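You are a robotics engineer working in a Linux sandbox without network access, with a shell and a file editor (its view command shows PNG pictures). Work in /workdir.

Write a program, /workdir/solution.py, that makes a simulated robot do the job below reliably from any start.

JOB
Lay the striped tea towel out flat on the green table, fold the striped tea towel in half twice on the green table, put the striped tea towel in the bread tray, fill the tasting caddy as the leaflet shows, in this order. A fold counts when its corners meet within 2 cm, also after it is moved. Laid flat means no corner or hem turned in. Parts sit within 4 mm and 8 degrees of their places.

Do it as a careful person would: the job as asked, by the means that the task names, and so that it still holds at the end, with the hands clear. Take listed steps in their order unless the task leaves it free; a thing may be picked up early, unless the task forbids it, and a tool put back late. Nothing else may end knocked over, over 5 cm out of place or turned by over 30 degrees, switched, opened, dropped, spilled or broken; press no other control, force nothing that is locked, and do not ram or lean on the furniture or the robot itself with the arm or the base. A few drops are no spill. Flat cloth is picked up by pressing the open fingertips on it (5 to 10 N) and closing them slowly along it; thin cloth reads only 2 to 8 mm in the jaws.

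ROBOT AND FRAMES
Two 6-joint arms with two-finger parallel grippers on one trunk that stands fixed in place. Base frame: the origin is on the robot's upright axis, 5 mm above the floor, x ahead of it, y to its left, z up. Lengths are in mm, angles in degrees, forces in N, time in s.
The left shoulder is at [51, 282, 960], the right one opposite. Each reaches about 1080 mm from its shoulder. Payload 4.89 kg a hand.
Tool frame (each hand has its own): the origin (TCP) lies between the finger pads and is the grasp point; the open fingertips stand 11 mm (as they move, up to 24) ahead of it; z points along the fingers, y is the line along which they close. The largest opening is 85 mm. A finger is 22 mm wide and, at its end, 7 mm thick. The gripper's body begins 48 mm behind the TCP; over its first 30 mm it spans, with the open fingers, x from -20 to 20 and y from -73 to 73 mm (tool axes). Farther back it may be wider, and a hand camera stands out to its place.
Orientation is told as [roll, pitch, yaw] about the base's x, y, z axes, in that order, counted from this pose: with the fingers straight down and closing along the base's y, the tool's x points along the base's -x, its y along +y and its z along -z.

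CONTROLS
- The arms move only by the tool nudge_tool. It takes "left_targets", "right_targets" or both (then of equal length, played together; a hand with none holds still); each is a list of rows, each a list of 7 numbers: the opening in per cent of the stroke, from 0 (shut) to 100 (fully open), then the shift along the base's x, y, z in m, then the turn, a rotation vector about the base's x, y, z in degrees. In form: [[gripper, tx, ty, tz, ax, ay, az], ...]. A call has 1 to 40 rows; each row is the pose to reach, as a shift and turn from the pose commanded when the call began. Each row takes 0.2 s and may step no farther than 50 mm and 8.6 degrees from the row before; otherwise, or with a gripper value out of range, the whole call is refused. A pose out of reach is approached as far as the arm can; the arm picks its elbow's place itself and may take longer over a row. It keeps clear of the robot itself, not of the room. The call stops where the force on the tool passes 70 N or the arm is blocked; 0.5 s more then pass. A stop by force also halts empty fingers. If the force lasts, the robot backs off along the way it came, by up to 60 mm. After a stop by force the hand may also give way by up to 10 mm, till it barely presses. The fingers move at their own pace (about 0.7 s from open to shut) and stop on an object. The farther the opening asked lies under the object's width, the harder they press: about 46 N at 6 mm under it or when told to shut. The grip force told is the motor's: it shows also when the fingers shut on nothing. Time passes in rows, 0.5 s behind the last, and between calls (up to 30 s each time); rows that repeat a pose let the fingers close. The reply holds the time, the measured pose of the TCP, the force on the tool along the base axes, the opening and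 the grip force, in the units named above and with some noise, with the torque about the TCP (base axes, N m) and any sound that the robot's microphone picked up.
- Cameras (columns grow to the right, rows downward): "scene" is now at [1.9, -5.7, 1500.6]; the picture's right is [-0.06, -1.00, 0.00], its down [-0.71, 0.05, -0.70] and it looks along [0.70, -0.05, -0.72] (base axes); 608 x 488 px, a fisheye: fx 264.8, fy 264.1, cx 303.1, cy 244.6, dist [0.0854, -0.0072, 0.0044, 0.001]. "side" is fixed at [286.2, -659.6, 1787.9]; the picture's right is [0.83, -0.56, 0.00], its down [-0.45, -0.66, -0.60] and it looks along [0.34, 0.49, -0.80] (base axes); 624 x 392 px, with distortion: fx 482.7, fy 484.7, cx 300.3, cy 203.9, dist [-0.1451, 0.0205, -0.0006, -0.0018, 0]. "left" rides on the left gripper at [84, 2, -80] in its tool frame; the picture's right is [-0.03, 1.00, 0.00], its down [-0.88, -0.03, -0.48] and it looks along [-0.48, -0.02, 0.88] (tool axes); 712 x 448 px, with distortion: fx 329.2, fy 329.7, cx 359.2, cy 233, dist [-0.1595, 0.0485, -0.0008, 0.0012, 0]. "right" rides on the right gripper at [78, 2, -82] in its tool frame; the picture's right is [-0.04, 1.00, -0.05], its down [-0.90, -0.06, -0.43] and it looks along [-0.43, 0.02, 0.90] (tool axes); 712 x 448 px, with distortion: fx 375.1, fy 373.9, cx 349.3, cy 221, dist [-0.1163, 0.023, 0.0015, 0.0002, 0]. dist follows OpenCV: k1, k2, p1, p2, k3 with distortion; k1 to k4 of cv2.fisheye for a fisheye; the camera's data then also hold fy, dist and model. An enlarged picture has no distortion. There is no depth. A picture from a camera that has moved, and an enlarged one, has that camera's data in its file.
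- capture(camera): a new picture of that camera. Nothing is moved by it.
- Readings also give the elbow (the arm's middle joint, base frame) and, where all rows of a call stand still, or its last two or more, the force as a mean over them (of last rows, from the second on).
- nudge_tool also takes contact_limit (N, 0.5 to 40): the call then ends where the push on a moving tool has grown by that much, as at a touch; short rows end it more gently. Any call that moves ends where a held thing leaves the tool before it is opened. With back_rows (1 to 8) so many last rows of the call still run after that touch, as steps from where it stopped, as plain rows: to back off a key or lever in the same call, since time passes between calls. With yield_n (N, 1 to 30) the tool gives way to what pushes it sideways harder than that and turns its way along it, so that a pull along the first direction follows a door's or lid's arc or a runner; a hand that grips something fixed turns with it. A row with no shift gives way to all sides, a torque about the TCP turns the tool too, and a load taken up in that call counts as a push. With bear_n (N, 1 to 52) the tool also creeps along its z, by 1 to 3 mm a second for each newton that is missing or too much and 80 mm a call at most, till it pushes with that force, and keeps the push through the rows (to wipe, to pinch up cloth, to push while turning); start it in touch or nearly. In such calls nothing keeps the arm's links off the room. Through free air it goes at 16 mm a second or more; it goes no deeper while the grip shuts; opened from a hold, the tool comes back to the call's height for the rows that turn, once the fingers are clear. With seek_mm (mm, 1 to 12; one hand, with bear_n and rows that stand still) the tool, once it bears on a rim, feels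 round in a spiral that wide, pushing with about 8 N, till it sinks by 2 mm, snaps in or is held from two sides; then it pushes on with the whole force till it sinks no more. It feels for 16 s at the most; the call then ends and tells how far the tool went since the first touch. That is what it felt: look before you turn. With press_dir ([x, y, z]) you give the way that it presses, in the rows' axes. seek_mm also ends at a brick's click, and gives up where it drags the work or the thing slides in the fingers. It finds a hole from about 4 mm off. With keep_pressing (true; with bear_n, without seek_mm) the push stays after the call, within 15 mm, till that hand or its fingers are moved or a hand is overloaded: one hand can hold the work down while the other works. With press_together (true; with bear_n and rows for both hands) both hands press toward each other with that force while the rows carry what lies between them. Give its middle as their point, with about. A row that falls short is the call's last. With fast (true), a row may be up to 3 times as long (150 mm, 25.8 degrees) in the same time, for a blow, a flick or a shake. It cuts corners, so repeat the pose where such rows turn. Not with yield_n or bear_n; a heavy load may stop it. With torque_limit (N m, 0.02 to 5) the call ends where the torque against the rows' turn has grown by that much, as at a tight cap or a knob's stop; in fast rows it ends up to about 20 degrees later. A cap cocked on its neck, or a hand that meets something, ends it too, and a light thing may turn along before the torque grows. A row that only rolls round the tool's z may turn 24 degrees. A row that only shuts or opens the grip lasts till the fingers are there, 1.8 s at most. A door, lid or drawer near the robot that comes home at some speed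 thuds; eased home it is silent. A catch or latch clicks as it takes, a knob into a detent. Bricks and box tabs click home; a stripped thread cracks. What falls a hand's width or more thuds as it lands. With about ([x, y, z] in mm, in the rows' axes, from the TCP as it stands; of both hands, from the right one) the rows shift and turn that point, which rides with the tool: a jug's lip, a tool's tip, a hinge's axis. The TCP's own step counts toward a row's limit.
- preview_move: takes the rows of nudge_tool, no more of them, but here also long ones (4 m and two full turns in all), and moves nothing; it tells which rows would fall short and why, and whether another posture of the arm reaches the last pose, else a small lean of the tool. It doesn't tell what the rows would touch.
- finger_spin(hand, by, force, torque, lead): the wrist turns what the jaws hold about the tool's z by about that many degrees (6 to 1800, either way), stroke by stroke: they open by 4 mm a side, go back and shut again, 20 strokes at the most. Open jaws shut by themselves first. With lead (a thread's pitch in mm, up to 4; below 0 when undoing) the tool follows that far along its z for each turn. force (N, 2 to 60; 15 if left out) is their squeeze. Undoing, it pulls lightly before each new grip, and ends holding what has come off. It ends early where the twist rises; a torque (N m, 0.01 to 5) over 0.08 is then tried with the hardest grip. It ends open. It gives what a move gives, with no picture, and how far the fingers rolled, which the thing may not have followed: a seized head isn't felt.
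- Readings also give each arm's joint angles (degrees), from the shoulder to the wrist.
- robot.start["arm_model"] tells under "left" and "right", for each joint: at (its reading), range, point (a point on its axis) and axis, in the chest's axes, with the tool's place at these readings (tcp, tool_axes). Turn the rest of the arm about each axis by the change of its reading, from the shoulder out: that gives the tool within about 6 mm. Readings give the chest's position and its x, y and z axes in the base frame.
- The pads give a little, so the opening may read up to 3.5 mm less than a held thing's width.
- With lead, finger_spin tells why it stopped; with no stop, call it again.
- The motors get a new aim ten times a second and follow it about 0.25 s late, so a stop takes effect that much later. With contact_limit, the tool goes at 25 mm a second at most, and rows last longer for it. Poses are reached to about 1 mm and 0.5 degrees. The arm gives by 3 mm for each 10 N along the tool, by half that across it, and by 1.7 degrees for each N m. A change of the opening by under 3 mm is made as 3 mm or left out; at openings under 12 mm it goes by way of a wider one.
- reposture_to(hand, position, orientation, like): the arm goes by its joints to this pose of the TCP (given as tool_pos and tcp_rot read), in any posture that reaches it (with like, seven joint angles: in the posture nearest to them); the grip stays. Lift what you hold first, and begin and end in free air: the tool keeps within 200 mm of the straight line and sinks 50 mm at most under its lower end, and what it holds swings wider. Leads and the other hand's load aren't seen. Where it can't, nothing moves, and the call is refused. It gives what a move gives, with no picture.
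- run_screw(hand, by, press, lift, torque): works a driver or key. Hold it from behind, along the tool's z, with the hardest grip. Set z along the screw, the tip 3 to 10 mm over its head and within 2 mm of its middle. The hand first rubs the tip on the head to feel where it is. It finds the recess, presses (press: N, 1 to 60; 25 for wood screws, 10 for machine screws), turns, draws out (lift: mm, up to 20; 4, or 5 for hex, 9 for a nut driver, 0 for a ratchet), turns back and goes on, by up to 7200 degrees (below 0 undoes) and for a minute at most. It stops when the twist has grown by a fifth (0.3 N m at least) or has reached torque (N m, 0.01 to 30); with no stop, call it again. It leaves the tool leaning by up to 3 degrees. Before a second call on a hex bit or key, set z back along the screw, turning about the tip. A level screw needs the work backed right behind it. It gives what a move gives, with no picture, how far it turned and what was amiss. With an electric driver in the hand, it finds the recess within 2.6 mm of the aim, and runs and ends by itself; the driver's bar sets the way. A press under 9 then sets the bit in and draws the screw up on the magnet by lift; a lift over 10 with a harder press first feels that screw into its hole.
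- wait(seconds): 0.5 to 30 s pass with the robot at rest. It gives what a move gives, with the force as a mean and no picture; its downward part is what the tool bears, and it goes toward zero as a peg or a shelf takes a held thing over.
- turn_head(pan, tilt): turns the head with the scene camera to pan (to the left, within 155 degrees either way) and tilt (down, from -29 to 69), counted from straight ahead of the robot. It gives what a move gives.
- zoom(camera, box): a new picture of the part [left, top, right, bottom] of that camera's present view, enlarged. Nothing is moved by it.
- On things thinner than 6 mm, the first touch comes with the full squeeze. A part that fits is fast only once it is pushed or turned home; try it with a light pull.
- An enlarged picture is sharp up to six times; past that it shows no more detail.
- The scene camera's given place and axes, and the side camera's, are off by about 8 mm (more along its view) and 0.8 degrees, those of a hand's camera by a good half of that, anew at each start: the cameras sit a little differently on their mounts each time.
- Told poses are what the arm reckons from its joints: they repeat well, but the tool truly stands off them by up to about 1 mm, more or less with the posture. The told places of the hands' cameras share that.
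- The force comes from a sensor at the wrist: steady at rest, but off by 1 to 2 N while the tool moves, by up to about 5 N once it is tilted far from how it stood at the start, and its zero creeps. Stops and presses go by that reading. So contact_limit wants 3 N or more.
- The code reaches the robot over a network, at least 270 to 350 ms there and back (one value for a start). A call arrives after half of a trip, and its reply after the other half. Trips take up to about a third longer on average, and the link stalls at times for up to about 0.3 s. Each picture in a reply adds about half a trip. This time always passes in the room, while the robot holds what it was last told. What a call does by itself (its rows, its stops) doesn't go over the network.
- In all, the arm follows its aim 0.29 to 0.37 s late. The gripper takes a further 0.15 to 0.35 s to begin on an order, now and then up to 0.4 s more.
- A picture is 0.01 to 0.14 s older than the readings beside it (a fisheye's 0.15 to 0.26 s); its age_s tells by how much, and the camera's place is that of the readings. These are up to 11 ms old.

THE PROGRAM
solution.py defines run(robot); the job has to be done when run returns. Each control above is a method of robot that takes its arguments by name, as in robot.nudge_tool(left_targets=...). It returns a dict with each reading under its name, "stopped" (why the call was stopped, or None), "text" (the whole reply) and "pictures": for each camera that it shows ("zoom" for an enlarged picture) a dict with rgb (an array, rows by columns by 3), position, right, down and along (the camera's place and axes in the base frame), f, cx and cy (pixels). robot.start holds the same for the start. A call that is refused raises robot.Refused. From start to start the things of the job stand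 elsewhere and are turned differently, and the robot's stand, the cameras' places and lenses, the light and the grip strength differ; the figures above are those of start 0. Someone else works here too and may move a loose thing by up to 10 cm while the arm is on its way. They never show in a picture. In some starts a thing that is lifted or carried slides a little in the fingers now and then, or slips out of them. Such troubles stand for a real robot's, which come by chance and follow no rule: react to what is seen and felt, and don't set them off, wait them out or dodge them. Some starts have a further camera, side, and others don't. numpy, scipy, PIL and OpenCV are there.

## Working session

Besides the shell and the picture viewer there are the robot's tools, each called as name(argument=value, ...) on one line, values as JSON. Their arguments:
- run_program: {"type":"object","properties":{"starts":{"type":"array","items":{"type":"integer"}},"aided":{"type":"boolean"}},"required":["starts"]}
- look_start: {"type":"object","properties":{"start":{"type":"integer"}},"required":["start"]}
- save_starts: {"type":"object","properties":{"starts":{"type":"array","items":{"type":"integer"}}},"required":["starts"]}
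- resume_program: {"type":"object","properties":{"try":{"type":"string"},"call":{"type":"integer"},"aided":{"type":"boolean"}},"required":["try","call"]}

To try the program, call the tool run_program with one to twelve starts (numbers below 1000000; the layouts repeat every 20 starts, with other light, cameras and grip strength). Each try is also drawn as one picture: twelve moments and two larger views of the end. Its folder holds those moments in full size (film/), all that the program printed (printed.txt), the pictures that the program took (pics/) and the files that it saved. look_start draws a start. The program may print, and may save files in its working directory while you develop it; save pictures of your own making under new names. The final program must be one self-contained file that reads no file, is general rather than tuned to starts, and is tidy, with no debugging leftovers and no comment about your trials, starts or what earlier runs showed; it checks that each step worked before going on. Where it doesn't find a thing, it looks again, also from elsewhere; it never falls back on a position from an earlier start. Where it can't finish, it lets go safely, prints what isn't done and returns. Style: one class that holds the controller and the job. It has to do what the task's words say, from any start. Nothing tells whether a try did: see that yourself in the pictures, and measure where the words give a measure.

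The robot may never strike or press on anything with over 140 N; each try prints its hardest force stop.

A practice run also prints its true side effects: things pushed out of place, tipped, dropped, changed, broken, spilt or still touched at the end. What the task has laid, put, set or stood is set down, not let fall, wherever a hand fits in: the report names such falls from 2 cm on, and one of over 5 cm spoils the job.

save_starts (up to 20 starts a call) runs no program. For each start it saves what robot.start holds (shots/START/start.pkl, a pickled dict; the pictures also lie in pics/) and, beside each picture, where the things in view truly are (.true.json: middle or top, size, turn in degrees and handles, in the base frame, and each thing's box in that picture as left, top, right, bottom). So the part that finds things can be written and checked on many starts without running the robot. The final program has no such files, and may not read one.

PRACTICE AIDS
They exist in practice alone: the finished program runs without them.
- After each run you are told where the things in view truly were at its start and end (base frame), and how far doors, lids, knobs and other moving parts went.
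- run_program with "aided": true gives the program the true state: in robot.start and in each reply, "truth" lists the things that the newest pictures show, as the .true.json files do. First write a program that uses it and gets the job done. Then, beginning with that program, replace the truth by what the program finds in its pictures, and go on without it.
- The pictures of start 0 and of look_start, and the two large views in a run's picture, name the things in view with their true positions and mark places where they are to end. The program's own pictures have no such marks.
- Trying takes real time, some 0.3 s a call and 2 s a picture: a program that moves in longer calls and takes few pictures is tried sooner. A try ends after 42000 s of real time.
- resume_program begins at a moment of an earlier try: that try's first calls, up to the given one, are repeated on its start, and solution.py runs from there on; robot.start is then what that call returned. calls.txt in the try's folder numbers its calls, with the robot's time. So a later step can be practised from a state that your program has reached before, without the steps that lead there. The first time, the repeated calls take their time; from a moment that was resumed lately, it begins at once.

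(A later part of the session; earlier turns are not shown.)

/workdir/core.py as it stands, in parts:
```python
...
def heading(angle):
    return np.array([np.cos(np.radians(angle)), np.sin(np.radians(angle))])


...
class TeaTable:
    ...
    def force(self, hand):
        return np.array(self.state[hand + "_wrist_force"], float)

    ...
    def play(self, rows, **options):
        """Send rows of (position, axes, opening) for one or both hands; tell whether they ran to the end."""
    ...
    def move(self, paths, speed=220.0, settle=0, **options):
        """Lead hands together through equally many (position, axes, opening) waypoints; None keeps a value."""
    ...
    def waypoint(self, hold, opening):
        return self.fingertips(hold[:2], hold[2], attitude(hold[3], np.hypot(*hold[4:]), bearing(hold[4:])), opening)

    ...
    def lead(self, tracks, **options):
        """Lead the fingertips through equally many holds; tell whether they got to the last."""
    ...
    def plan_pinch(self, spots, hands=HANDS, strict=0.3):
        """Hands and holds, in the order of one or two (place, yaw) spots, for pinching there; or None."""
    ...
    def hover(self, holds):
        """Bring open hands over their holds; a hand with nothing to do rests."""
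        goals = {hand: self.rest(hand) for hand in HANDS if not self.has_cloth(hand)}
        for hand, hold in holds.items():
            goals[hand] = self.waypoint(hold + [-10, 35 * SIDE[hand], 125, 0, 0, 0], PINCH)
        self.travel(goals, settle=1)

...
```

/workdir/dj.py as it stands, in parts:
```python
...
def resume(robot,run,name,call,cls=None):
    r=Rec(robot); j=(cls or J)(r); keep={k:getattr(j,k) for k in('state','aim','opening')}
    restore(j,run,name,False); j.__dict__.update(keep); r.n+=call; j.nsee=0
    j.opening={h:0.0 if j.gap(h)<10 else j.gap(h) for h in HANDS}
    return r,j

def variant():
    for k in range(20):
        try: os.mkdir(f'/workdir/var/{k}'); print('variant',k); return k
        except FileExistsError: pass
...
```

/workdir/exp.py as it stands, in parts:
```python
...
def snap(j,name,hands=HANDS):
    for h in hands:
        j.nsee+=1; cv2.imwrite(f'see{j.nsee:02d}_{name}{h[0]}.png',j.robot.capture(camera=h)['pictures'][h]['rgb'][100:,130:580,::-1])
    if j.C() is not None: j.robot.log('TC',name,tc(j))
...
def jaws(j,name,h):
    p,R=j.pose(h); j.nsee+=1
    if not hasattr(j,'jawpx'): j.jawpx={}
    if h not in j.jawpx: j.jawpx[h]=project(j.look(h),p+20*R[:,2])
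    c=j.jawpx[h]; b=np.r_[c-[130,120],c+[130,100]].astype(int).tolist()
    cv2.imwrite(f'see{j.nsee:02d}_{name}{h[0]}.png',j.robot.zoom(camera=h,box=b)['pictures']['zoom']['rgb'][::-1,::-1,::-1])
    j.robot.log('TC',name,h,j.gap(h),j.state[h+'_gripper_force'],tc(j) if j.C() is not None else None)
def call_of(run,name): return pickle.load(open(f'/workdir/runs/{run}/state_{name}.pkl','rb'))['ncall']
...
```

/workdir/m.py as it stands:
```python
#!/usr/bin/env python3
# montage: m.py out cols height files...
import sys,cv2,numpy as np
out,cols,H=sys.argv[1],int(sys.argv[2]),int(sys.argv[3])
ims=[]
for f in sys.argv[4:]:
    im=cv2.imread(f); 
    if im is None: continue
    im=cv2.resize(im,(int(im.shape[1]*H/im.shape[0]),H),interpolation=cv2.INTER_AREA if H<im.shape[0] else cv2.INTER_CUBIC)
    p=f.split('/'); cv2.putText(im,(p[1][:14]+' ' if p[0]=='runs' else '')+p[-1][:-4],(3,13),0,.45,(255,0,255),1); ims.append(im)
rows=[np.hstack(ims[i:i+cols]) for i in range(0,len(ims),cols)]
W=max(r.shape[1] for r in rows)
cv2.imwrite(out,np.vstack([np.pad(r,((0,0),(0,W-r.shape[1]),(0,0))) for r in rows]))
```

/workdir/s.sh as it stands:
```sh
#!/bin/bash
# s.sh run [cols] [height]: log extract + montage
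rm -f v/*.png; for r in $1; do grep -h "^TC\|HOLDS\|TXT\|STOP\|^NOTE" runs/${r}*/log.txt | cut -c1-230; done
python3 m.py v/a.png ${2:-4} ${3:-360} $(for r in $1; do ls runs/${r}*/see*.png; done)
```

resume_program(try="019_start38", call=150, aided=true)

```text
start 38: the program ran to its end; ended at 532 s after 35 calls; force stops 0; side effects: none; picture: runs/020_start38/film.png
truly, at the start (base frame, mm): striped tea towel middle [777.0, 68.0, 767.0], its own corners [[897.0, 78.0, 748.0], [808.0, 113.0, 748.0], [634.0, 13.0, 748.0], [756.0, 102.0, 796.0]], 20% lying open; green table top [875.0, 84.0, 747.0], turned -89.0 degrees; bread tray top [832.0, 305.0, 752.0], turned -40.0 degrees; strawberry jam jar middle [769.0, -78.0, 770.0], turned -179.0 degrees; spoon pot middle [978.0, -132.0, 773.0], turned -140.0 degrees; marmalade jar middle [649.0, -251.0, 770.0], turned 150.0 degrees; spoon pot middle [934.0, -218.0, 773.0], turned -142.0 degrees; blueberry jam jar middle [634.0, -329.0, 770.0], turned -149.0 degrees; spoon pot middle [1053.0, -334.0, 773.0], turned -164.0 degrees; plain mini bagel middle [635.0, -407.0, 758.0], turned -106.0 degrees
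truly, at the end (base frame, mm): striped tea towel middle [677.0, 74.0, 753.0], its own corners [[630.0, -73.0, 748.0], [652.0, -60.0, 749.0], [551.0, 160.0, 733.0], [548.0, 101.0, 730.0]], 40% lying open; green table top [875.0, 84.0, 747.0], turned -89.0 degrees; bread tray top [828.0, 362.0, 752.0], turned -38.0 degrees; strawberry jam jar middle [704.0, -327.0, 770.0], turned 164.0 degrees; spoon pot middle [707.0, -268.0, 773.0], turned 175.0 degrees; marmalade jar middle [649.0, -251.0, 770.0], turned 150.0 degrees; spoon pot middle [934.0, -218.0, 773.0], turned -142.0 degrees; blueberry jam jar middle [634.0, -329.0, 770.0], turned -149.0 degrees; spoon pot middle [1053.0, -334.0, 773.0], turned -164.0 degrees; tasting caddy middle [829.0, -254.0, 759.0], turned -59.0 degrees; bread tray middle [828.0, 362.0, 762.0], turned -38.0 degrees; plain mini bagel middle [635.0, -407.0, 758.0], turned -106.0 degrees
```

```bash
cd /workdir; ./s.sh 020 5 300
```

```text
HOLDS {'left': [788.9, 134.5, 0.0, -87.6, 0.0, -0.0], 'right': [798.1, -85.5, 0.0, 92.4, -0.0, 0.0]}
NOTE gaps [2.4, 0.0]
TC miss right 0.0 62.8 [[37, 96, 1], [24, -184, 1], [416, -188, 1], [393, 76, 15]]
NOTE again right 2.4
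TC pinch left 2.4 13.0 [[36, 88, 1], [38, -189, 1], [402, -197, 1], [394, 68, 15]]
TC pinch right 2.4 18.4 [[36, 88, 1], [38, -189, 1], [402, -197, 1], [394, 68, 15]]
TC up [[210, 87, 61], [226, -185, 62], [217, -200, 64], [242, 56, 67]]
TC laid [[51, 93, 2], [50, -182, 3], [61, -201, 7], [55, 75, 1]]
TC top [[51, 93, 2], [50, -182, 3], [61, -201, 7], [55, 75, 1]] [0.49, 764.0]
HOLDS {'right': [651.5, 25.6, 0.0, 0.8, 12.0, 0.2], 'left': [804.5, 27.7, 0.0, 0.8, 0.0, 0.0]}
NOTE gaps [2.9, 2.4]
TC pinch left 2.4 18.7 [[45, 72, 6], [52, -163, 6], [67, -196, 9], [50, 58, 1]]
TC pinch right 2.9 14.2 [[45, 72, 6], [52, -163, 6], [67, -196, 9], [50, 58, 1]]
TC up [[43, -24, 69], [61, -47, 76], [233, -146, 10], [202, 11, 1]]
TC laid [[66, -159, 2], [83, -146, 1], [-18, 82, -15], [-25, 23, -16]]
TC top [[53, -152, 1], [75, -140, 2], [-22, 82, -14], [-26, 23, -17]] [0.4, 777.0]
```

View /workdir/v/a.png

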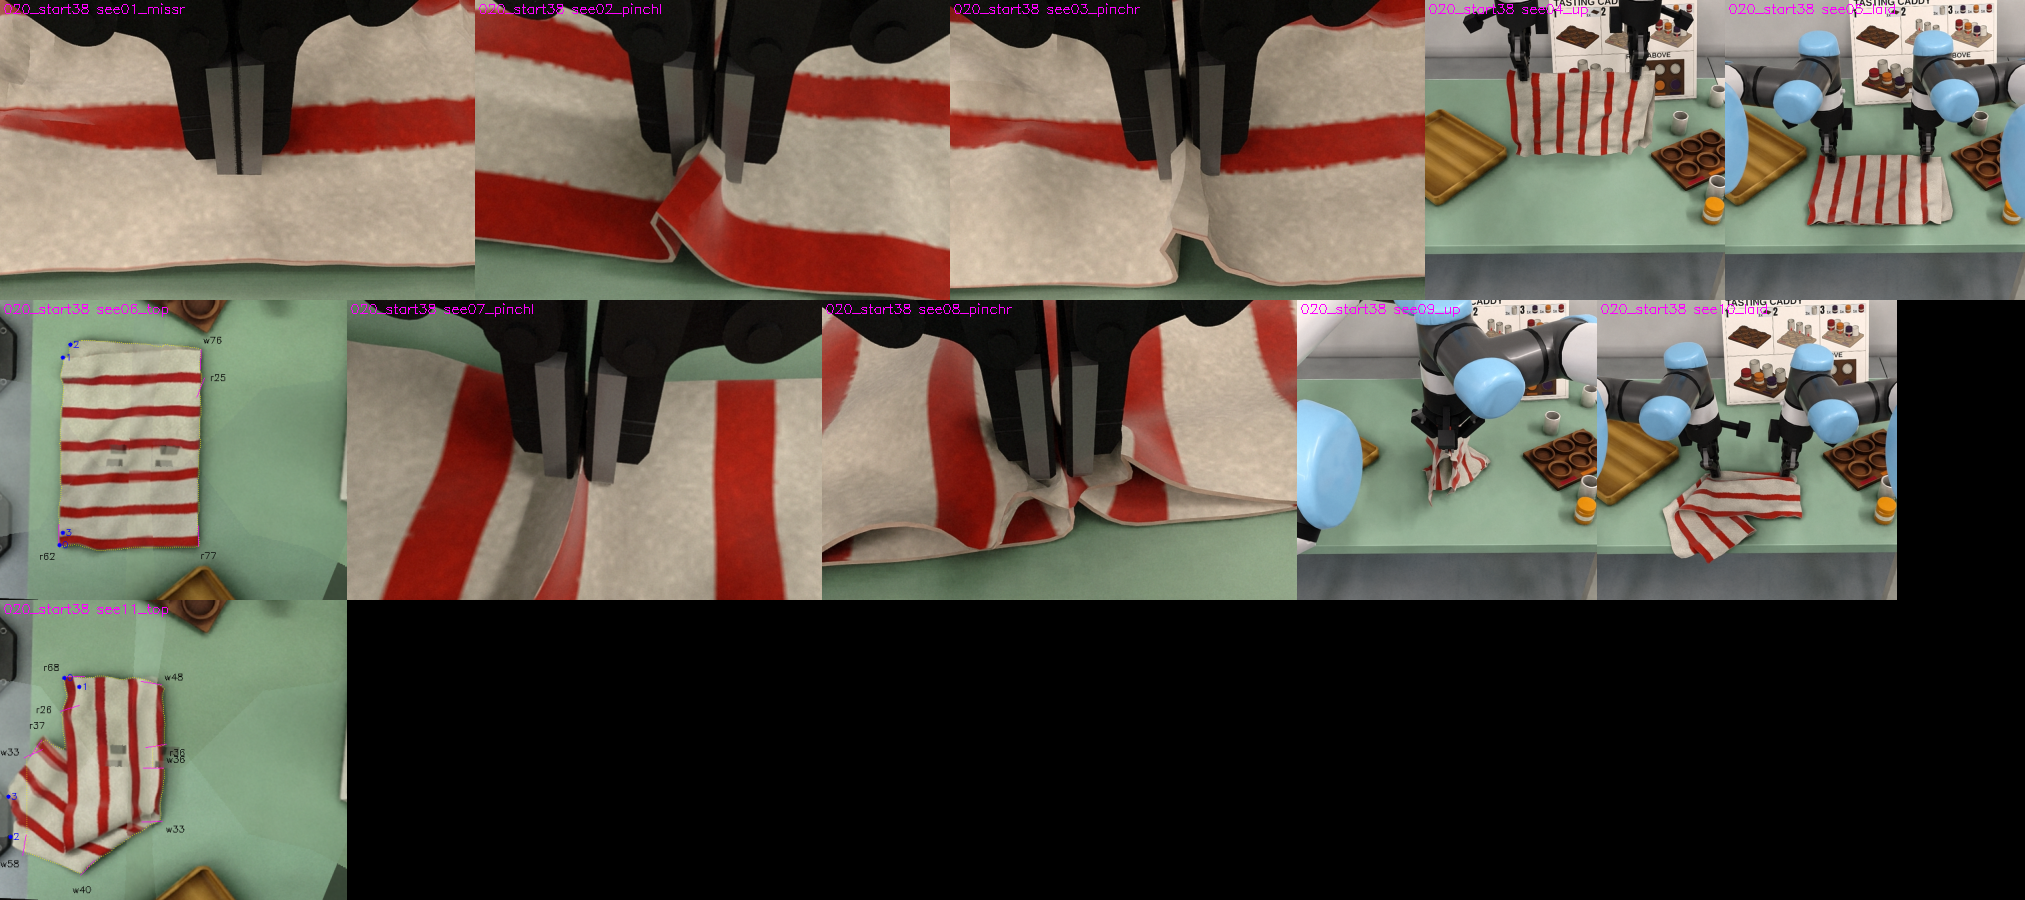

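```bash
cd /workdir && grep STATE runs/020_start38/log.txt; cat > solution.py <<'E'
import sys
sys.path.insert(0,'/workdir')
from exp import *
def run(robot):
    r,j=resume(robot,'020_start38','see06',call_of('020_start38','see06')); v=variant()
    N,op,n=[(20,40.,1),(10,60.,8),(35,50.,6)][v]
    C=pickle.load(open('/workdir/runs/020_start38/see06.pkl','rb'))[1][:,:2]; a=C.mean(0); u=heading(j.ahead)
    holds=j.plan_pinch([(a+16*u,j.ahead),(a+175*u,j.ahead+180)],strict=3); j.hover(holds)
    j.move({h:[j.waypoint(holds[h]+[0,0,z,0,0,0],op) for z in (50,12)] for h in holds},speed=120)
    j.play({h:[(*j.aim[h],op)]*8+[(*j.aim[h],op*(1-k/n) if op*(1-k/n)>14 else 0.) for k in range(1,n+2)] for h in holds},bear_n=N,press_dir=[0,0,-1])
    r.log('NOTE',N,op,n,[j.force(h) for h in holds])
    for h in holds: jaws(j,'pinch',h)
    j.lead({h:[holds[h]+[0,0,170,0,0,0]] for h in holds},speed=80,settle=1); snap(j,'up',list(holds)[:1]); r.log('NOTE',[j.gap(h) for h in holds])
E
rm -rf var/*
```

```text
STATE see06 call 170
STATE see11 call 185
```

```bash
cd /workdir && ls && cat solution.py && cat exp.py && wc -l src/*.py && cat s.sh dj.py dev.py
```

```text
__pycache__
cal5.pkl
core.py
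dev.py
dj.py
exp.py
fake.py
lib0.py
m.py
mont.py
pics
runs
s.sh
shots
solution.py
src
start0
story.py
t1.py
t10.py
t11.py
t12.py
t2.py
t3.py
t4.py
t5.py
t6.py
t7.py
t8.py
t9.py
v
var
import sys
sys.path.insert(0,'/workdir')
from exp import *
def run(robot):
    r,j=resume(robot,'020_start38','see06',call_of('020_start38','see06')); v=variant()
    N,op,n=[(20,40.,1),(10,60.,8),(35,50.,6)][v]
    C=pickle.load(open('/workdir/runs/020_start38/see06.pkl','rb'))[1][:,:2]; a=C.mean(0); u=heading(j.ahead)
    holds=j.plan_pinch([(a+16*u,j.ahead),(a+175*u,j.ahead+180)],strict=3); j.hover(holds)
    j.move({h:[j.waypoint(holds[h]+[0,0,z,0,0,0],op) for z in (50,12)] for h in holds},speed=120)
    j.play({h:[(*j.aim[h],op)]*8+[(*j.aim[h],op*(1-k/n) if op*(1-k/n)>14 else 0.) for k in range(1,n+2)] for h in holds},bear_n=N,press_dir=[0,0,-1])
    r.log('NOTE',N,op,n,[j.force(h) for h in holds])
    for h in holds: jaws(j,'pinch',h)
    j.lead({h:[holds[h]+[0,0,170,0,0,0]] for h in holds},speed=80,settle=1); snap(j,'up',list(holds)[:1]); r.log('NOTE',[j.gap(h) for h in holds])
from dj import *
def tools(j):
    way=heading(j.ahead)
    def H(h,d,z,span,lean=0,yaw=None): return np.array([*j.spot(d,j.bed+SIDE[h]*span/2),z,j.hold(h)[3] if yaw is None else j.ahead+yaw*SIDE[h],*lean*way])
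    def go(*S,**o): return j.lead({h:[H(h,*s) for s in S] for h in HANDS},**o)
    return go
def snap(j,name,hands=HANDS):
    for h in hands:
        j.nsee+=1; cv2.imwrite(f'see{j.nsee:02d}_{name}{h[0]}.png',j.robot.capture(camera=h)['pictures'][h]['rgb'][100:,130:580,::-1])
    if j.C() is not None: j.robot.log('TC',name,tc(j))
def fold(j,starts,ends,inset=8.,side=30.,tilt=45.,beyond=0.,drop=10.,pics=True):
    ways=[unit(e-s) for s,e in zip(starts,ends)]
    holds=take(j,starts,ways,inset,side)
    tracks={}
    for (hand,hold),end,other,way in zip(holds.items(),ends,ends[::-1],ways):
        goal=np.array([*end+(beyond-inset)*way+side*unit(other-end),drop,hold[3],*-tilt*way])
        narrow=np.r_[10*unit(other-end),0,0,0,0]
        rise=dist(goal[:2],hold[:2])*np.eye(6)[2]
        tracks[hand]=[hold+share*(goal-hold)+height*rise+narrow*(share<1) for share,height in ((0.06,0.08),(0.5,0.47),(0.92,0.08),(1,0))]
    j.lead({h:tracks[h][:2] for h in HANDS},speed=90); j.debug('up')
    j.lead({h:tracks[h][2:] for h in HANDS},speed=90,settle=1); j.debug('down')
    if pics: snap(j,'down',['left'])
    j.let_go(HANDS)
    return True

def take(j,starts,ways,inset,side,turnby=0):
    spots=[(s+inset*w+side*unit(o-s),bearing(w)+turnby) for s,o,w in zip(starts,starts[::-1],ways)]
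    holds=j.plan_pinch(spots,strict=3); j.robot.log('HOLDS',short(holds))
    j.hover(holds); j.pinch(holds); j.robot.log('NOTE gaps',[j.gap(h) for h in holds])
    for h,w in zip(holds,ways):
        if not j.has_cloth(h):
            holds[h][:2]+=6*w; j.pinch({h:holds[h]}); j.robot.log('NOTE again',h,j.gap(h))
    assert len(j.holders())==2
    return holds
def jaws(j,name,h):
    p,R=j.pose(h); j.nsee+=1
    if not hasattr(j,'jawpx'): j.jawpx={}
    if h not in j.jawpx: j.jawpx[h]=project(j.look(h),p+20*R[:,2])
    c=j.jawpx[h]; b=np.r_[c-[130,120],c+[130,100]].astype(int).tolist()
    cv2.imwrite(f'see{j.nsee:02d}_{name}{h[0]}.png',j.robot.zoom(camera=h,box=b)['pictures']['zoom']['rgb'][::-1,::-1,::-1])
    j.robot.log('TC',name,h,j.gap(h),j.state[h+'_gripper_force'],tc(j) if j.C() is not None else None)
def call_of(run,name): return pickle.load(open(f'/workdir/runs/{run}/state_{name}.pkl','rb'))['ncall']
def scoop(j,tips,d=28.,op=40.,strict=3,hands=HANDS):
    """tips: [(point, inward bearing)]"""
    spots=[(p+(d-op/2)*heading(b),b+90) for p,b in tips]
    if len(tips)==2: spots=[(s,y if heading(y)@(o[0]-s)>0 else y+180) for (s,y),o in zip(spots,spots[::-1])]
    holds=j.plan_pinch(spots,hands,strict=strict); j.robot.log('HOLDS',short(holds))
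    j.hover(holds)
    j.move({h:[j.waypoint(holds[h]+[0,0,z,0,0,0],op) for z in (50,14)] for h in holds},speed=120)
    rows={h:[(*j.aim[h],op)]*6+[(j.aim[h][0]+at(heading(b),0)*op/2*s,j.aim[h][1],op*(1-o)) for s,o in ((0,.2),(.2,.4),(.4,.6),(.6,1),(.85,1),(1,1),(1,1))] for h,(p,b) in zip(holds,tips)}
    j.play(rows,bear_n=7,press_dir=[0,0,-1]); j.robot.log('NOTE gaps',[j.gap(h) for h in holds],[short(j.hold(h)) for h in holds])
    return {h:j.hold(h) for h in holds}
def release(j,outs,op=22.,sweep=38.):
    j.move({h:[(None,None,op)] for h in outs},settle=1)
    j.lead({h:[j.hold(h)+[*sweep*o,6,0,0,0],j.hold(h)+[*(sweep+5)*o,80,0,0,0]] for h,o in outs.items()},speed=70)
def fold2(j,starts,ends,alpha=45.,d=28.,tilt=20.,drop=8.,beyond=0.,side=18.):
    ways=[unit(e-s) for s,e in zip(starts,ends)]; hems=[unit(o-s) for s,o in zip(starts,starts[::-1])]
    c,s_=heading(alpha); off=side*(1-alpha/45)
    holds=scoop(j,[(s+off*u,bearing(c*w+s_*u)) for s,w,u in zip(starts,ways,hems)],d)
    j.robot.capture(camera='left'); j.robot.log('TC scooped',tc(j))
    assert len(j.holders())==2
    tracks={}; outs={}
    for (hand,hold),end,other,w,u in zip(holds.items(),ends,ends[::-1],ways,hems):
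        u2=unit(other-end); outs[hand]=c*w-s_*u2
        yaw=hold[3]+wrap(bearing(outs[hand])-bearing(c*w+s_*u))
        goal=np.array([*end+beyond*w+off*u2-(d-4)*outs[hand],drop,yaw,*-tilt*w])
        narrow=np.r_[4*u2,0,0,0,0]; rise=dist(goal[:2],hold[:2])*np.eye(6)[2]
        tracks[hand]=[hold+share*(goal-hold)+height*rise+narrow*(share<1) for share,height in ((0.06,0.08),(0.5,0.48),(0.92,0.08),(1,0))]
    j.lead({h:tracks[h][:2] for h in HANDS},speed=90); j.debug('up')
    j.lead({h:tracks[h][2:] for h in HANDS},speed=90,settle=1)
    for h in HANDS: jaws(j,'down',h)
    release(j,outs)
def shift_tray(j,v):
    mid,ang,l,w=j.tray; u=unit(v); q=placed(u,0.,-ang); t=1/np.max(abs(q)/(np.array([l,w])/2))
    R=attitude(j.ahead)
    j.swing('left',j.fingertips(mid+(t-55)*u,16,R,0.0))
    j.move({'left':[j.fingertips(mid+(t-24)*u+v,16,R,0.0)]},speed=50,settle=2); j.robot.log('NOTE tray',j.force('left'))
    j.move({'left':[j.fingertips(mid+(t-34)*u+v,130,R,0.0)]})
    j.tray=(mid+v,ang,l,w)
def halve(j,a,b,hang,depth,inset=22.):
    u=unit(b-a); spots=[(a+inset*u,bearing(u)),(b-inset*u,bearing(-u))]; span=dist(a,b)-2*inset
    holds=j.plan_pinch(spots,strict=3); j.robot.log('HOLDS',short(holds))
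    j.hover(holds); j.pinch(holds); j.robot.log('NOTE gaps',[j.gap(h) for h in holds])
    for k in range(2):
      for h,w in zip(holds,(u,-u)):
        if not j.has_cloth(h):
            jaws(j,'miss',h); holds[h][:2]+=4*w; j.pinch({h:holds[h]}); j.robot.log('NOTE again',h,j.gap(h))
    assert len(j.holders())==2
    for h in HANDS: jaws(j,'pinch',h)
    span=dist(*(holds[h][:2] for h in HANDS))
    mid=(a+b)/2; line=bearing(holds['left'][:2]-holds['right'][:2]); spin=wrap(j.ahead+90-line)
    def H(h,m,z,s): return np.array([*m+SIDE[h]*span/2*heading(line+s*spin),z,holds[h][3]+s*spin,0,0])
    def go(*S,**o): j.lead({h:[H(h,*s) for s in S] for h in HANDS},**o)
    go((mid,hang+50,0),speed=80,settle=1); j.debug('up')
    out=j.spot(-45,j.bed)
    go(*[(mid+s*(out-mid),hang+50,s) for s in (.25,.5,.75,1)],(out,70,1),speed=110,settle=2)
    go((j.spot(40,j.bed),45,1),(j.spot(depth-30,j.bed),25,1),(j.spot(depth,j.bed),6,1),speed=90,settle=1); j.debug('laid')
    j.let_go(HANDS,26.)
  150 src/a_head.py
   57 src/b_calib.py
  178 src/c_things.py
   58 src/d_towel.py
  180 src/m_motion.py
  199 src/n_survey.py
  101 src/p_parts.py
  111 src/q_cloth.py
  221 src/r_towel.py
   34 src/s_fold.py
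 1289 total
#!/bin/bash
# s.sh run [cols] [height]: log extract + montage
rm -f v/*.png; for r in $1; do grep -h "^TC\|HOLDS\|TXT\|STOP\|^NOTE" runs/${r}*/log.txt | cut -c1-230; done
python3 m.py v/a.png ${2:-4} ${3:-360} $(for r in $1; do ls runs/${r}*/see*.png; done)
"""dev subclass with logging"""
from core import *
from dev import *
def towel_img(j,t,C=None):
    P=grid(t['low'],t['low']+660); S=[sample(v,at(P,j.floor+NAP)) for v in t['views']]
    w=np.array([s[1]+1e-3 for s in S])[...,None]; im=((np.array([s[0] for s in S])*w).sum(0)/w.sum(0)).astype(np.uint8)
    im=np.ascontiguousarray(im)
    for p in outline(t['mask']).astype(int)[::3]: im[p[1],p[0]]=(255,255,0)
    for c in t['tips']:
        if c['likeness']>.25:
            q=(c['point']-t['low']).astype(int); cv2.line(im,tuple(q),tuple((q+30*heading(c['short'])).astype(int)),(255,0,255),1)
            cv2.putText(im,f"{'wr'[c['red']]}{c['likeness']*100:.0f}",tuple((q-22*heading(c['inward'])+[-14,5]).astype(int)),0,.45,(0,0,0),1)
    if C is not None:
        for k,p in enumerate(C):
            q=(p[:2]-t['low']).astype(int); cv2.circle(im,tuple(q),3,(0,0,255),-1); cv2.putText(im,str(k),tuple(q+4),0,.45,(0,0,255),1)
    return im[110:550,50:560]
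class J(TeaTable):
    nsee=0; ndbg=0; film=True
    def C(s): return np.array(s.robot.thing('towel')[0]['own_corners']) if s.robot.truth and s.robot.thing('towel') else None
    def read_towel(s,*a,**k):
        t=super().read_towel(*a,**k); s.nsee+=1
        kind='top' if len(a[0])>1 else 'head' if a[0][0]['origin'][2]>1400 else 'close'
        cv2.imwrite(f'see{s.nsee:02d}_{kind}.png',towel_img(s,t,s.C())[...,::-1])
        pickle.dump((t,s.C()),open(f'see{s.nsee:02d}.pkl','wb')); save(s,f'see{s.nsee:02d}')
        s.robot.log('TC',kind,tc(s) if s.C() is not None else None,s.C() is not None and [s.robot.thing('towel')[0][k] for k in('lies_open','top_z')])
        return t
    def debug(s,name,*a):
        s.robot.log('DBG',name,short(a))
        if not s.film: return
        s.nsee+=1
        if not hasattr(s,'sv'): s.sv=make_view(s.robot.capture(camera='scene')['pictures']['scene']); s.sv['rgb']=s.sv['rgb'][:1,:1]
        m=(s.pose('left')[0]+s.pose('right')[0])/2
        c=at(s.spot(200,s.bed),s.floor+60) if name!='taut' else m-[0,0,200]
        p=project(s.sv,c); b=(np.r_[p-75,p+75]).astype(int).tolist()
        cv2.imwrite(f'see{s.nsee:02d}_{name}.png',s.robot.zoom(camera='scene',box=b)['pictures']['zoom']['rgb'][...,::-1])
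        if s.C() is not None: s.robot.log('TC',name,tc(s))
trace(TeaTable,'plan_carry','spot_part','carry_part','survey','pinch','take_tip','fetch_corner','trail','spread')

def resume(robot,run,name,call,cls=None):
    r=Rec(robot); j=(cls or J)(r); keep={k:getattr(j,k) for k in('state','aim','opening')}
    restore(j,run,name,False); j.__dict__.update(keep); r.n+=call; j.nsee=0
    j.opening={h:0.0 if j.gap(h)<10 else j.gap(h) for h in HANDS}
    return r,j

def variant():
    for k in range(20):
        try: os.mkdir(f'/workdir/var/{k}'); print('variant',k); return k
        except FileExistsError: pass
def tc(j):
    C=j.C(); return np.c_[j.on_table(C),C[:,2]-j.floor].round().astype(int).tolist()
"""development helpers: recorder, loader"""
import pickle,glob,json,time,os,sys,cv2,numpy as np
def load_core():
    ns={}
    for f in sorted(glob.glob('/workdir/src/*.py')): pass
    src=''.join(open(f).read() for f in sorted(glob.glob('/workdir/src/*.py')))
    open('/workdir/core.py','w').write(src)
class Rec:
    def __init__(s,robot):
        s._r=robot; s.start=dict(robot.start); s.Refused=robot.Refused; s.n=0; s.t0=time.time()
        if 'arm_model' not in s.start: s.start['arm_model']=pickle.load(open('/workdir/shots/0/start.pkl','rb'))['arm_model']
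        s.truth=s.start.get('truth'); s.f=open('log.txt','a'); s.npic=0
        if 'left_tool_pos' not in s.start: s.start.update(robot.wait(seconds=0.5)); s.n+=1
        if not all(h in s.start.get('pictures',{}) for h in ('left','right')):
            s.start['pictures']={h:robot.capture(camera=h)['pictures'][h] for h in ('left','right')}; s.n+=2
    def log(s,*a):
        with np.printoptions(precision=1,suppress=True,linewidth=200): print(*a,file=s.f,flush=True)
    def thing(s,name): return [t for t in s.truth if name in t['name']]
    def __getattr__(s,name):
        def call(**kw):
            t=time.time(); r=getattr(s._r,name)(**kw); s.n+=1
            if r.get('truth'): s.truth=r['truth']
            m=f"#{s.n} {name} t={r.get('clock')} real={time.time()-s.t0:.0f}"
            if name=='nudge_tool':
                for h in ('left','right'):
                    if h+'_targets' in kw: m+=f" {h[0].upper()}[{len(kw[h+'_targets'])}] {r[h+'_tool_pos']} {[round(x) for x in r[h+'_tcp_rot']]} F{r[h+'_wrist_force']} g{r[h+'_finger_gap']}"
                m+=' '+str({k:v for k,v in kw.items() if 'targets' not in k} or '')
                if r['stopped']: m+=' STOP '+r['stopped'][:90]
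                extra=[l for l in r['text'].split('\n') if not l.startswith(('left_','right_','clock','chest','head','left joints','right joints')) and l.strip() and l not in (r['stopped'] or '')]
                if extra and not r['stopped']: m+=' TXT '+' | '.join(extra)[:200]
            elif name in('capture','zoom'):
                m+=f" {kw['camera']} pic{s.npic}"; s.npic+=1
                if r.get('truth') and s.thing('towel'): T=s.thing('towel')[0]; m+=f" TRUE {np.array(T['own_corners']).astype(int).tolist()} open {T['lies_open']} top {T['top_z']}"
            s.log(m)
            with open('replies.pkl','ab') as f: pickle.dump((name,kw,{**r,'pictures':{c:{**p,'rgb':cv2.imencode('.png',p['rgb'],[cv2.IMWRITE_PNG_COMPRESSION,1])[1]} for c,p in r.get('pictures',{}).items()}}),f)
            return r
        return call
def pics(run):
    out=[]
    for f in sorted(glob.glob(run+'/pics/*.png'),key=lambda f:int(os.path.basename(f).split('_')[0])):
        if os.path.basename(f).startswith('000'): continue
        out.append(f)
    return out
def pic(f):
    p=json.load(open(f[:-4]+'.json')); p['rgb']=cv2.imread(f)[...,::-1].copy(); return p
def replies(run):
    out=[]
    with open(run+'/replies.pkl','rb') as f:
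        while True:
            try: out.append(pickle.load(f))
            except EOFError: return out
def sheet(name,ims,cols,rgb=True):
    H=max(i.shape[0] for i in ims); W=max(i.shape[1] for i in ims)
    ims=[np.dstack([i]*3) if i.ndim==2 else i for i in ims]
    ims=[np.pad(i,((0,H-i.shape[0]+2),(0,W-i.shape[1]+2),(0,0))) for i in ims]
    ims+=[ims[0]*0]*(-len(ims)%cols)
    im=np.vstack([np.hstack(ims[i:i+cols]) for i in range(0,len(ims),cols)]).astype(np.uint8)
    cv2.imwrite(name,im[...,::-1] if rgb else im)
def label(im,t,p=(4,16)):
    im=np.ascontiguousarray(im); cv2.putText(im,str(t),p,0,.55,(255,0,255),2); return im
def offline(cls=None):
    import core,types
    st=pickle.load(open('/workdir/shots/0/start.pkl','rb'))
    return (cls or core.TeaTable)(types.SimpleNamespace(start=st))
def sub(f,a,b,n=1):
    p=glob.glob(f'/workdir/src/{f}*.py')[0]; s=open(p).read(); assert s.count(a)>=1 and (n==0 or s.count(a)==n),(f,a,s.count(a)); open(p,'w').write(s.replace(a,b)); load_core()
def redef(f,code):
    """replace (or append) the functions given in code in src file f"""
    import re
    p=glob.glob(f'/workdir/src/{f}*.py')[0]; s=open(p).read()
    ind=re.search(r'^( *)def ',code,re.M).group(1)
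    for part in re.split(rf'^(?={ind}def )',code,flags=re.M):
        if not part.strip(): continue
        name=re.match(r' *def (\w+)',part).group(1); part=part.rstrip('\n')+'\n'
        m=re.search(rf'^{ind}def {name}\(.*\n(?:\n*{ind}    .*\n)*',s,re.M)
        s=s[:m.start()]+part+s[m.end():] if m else s+('\n' if ind else '\n\n')+part
    open(p,'w').write(s); load_core()
def undef(f,*names):
    import re
    p=glob.glob(f'/workdir/src/{f}*.py')[0]; s=open(p).read()
    for name in names:
        m=re.search(rf'(?<=\n)\n+^( {{0,4}})def {name}\(.*\n(?:\n*\1    .*\n)*',s,re.M); s=s[:m.start()]+s[m.end():]
    open(p,'w').write(s); load_core()

def decode(r): return {**r,'pictures':{c:{**p,'rgb':cv2.imdecode(p['rgb'],1)} for c,p in r['pictures'].items()}}
def save(j,name):
    pickle.dump({**{k:v for k,v in j.__dict__.items() if k!='robot' and not callable(v)},'ncall':j.robot.n},open(f'state_{name}.pkl','wb')); j.robot.log('STATE',name,'call',j.robot.n)
def restore(j,run,name,live=True):
    d=pickle.load(open(f'/workdir/runs/{run}/state_{name}.pkl','rb'))
    if live: j.robot.n+=d['ncall']
    j.__dict__.update(d); return j
def startno(): return int(os.getcwd().split('start')[-1].split('_')[0])
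def trace(cls,*names):
    for n in names:
        def w(self,*a,_f=getattr(cls,n),_n=n,**k):
            t=time.process_time(); r=_f(self,*a,**k); self.robot.log('>>',_n,short(a),'=',short(r),f'cpu {time.process_time()-t:.1f}'); return r
        setattr(cls,n,w)
def short(x):
    if isinstance(x,dict): return {k:short(v) for k,v in x.items() if k not in('rgb',)} if 'rgb' not in x else 'view'
    if isinstance(x,(list,tuple)): return [short(v) for v in x]
    if isinstance(x,np.ndarray): return np.round(x.astype(float),1).tolist() if x.size<9 else 'arr'
    if isinstance(x,(float,np.floating)): return round(float(x),2)
    if isinstance(x,(np.bool_,np.integer)): return x.item()
    return x
if __name__=='__main__': load_core()
```

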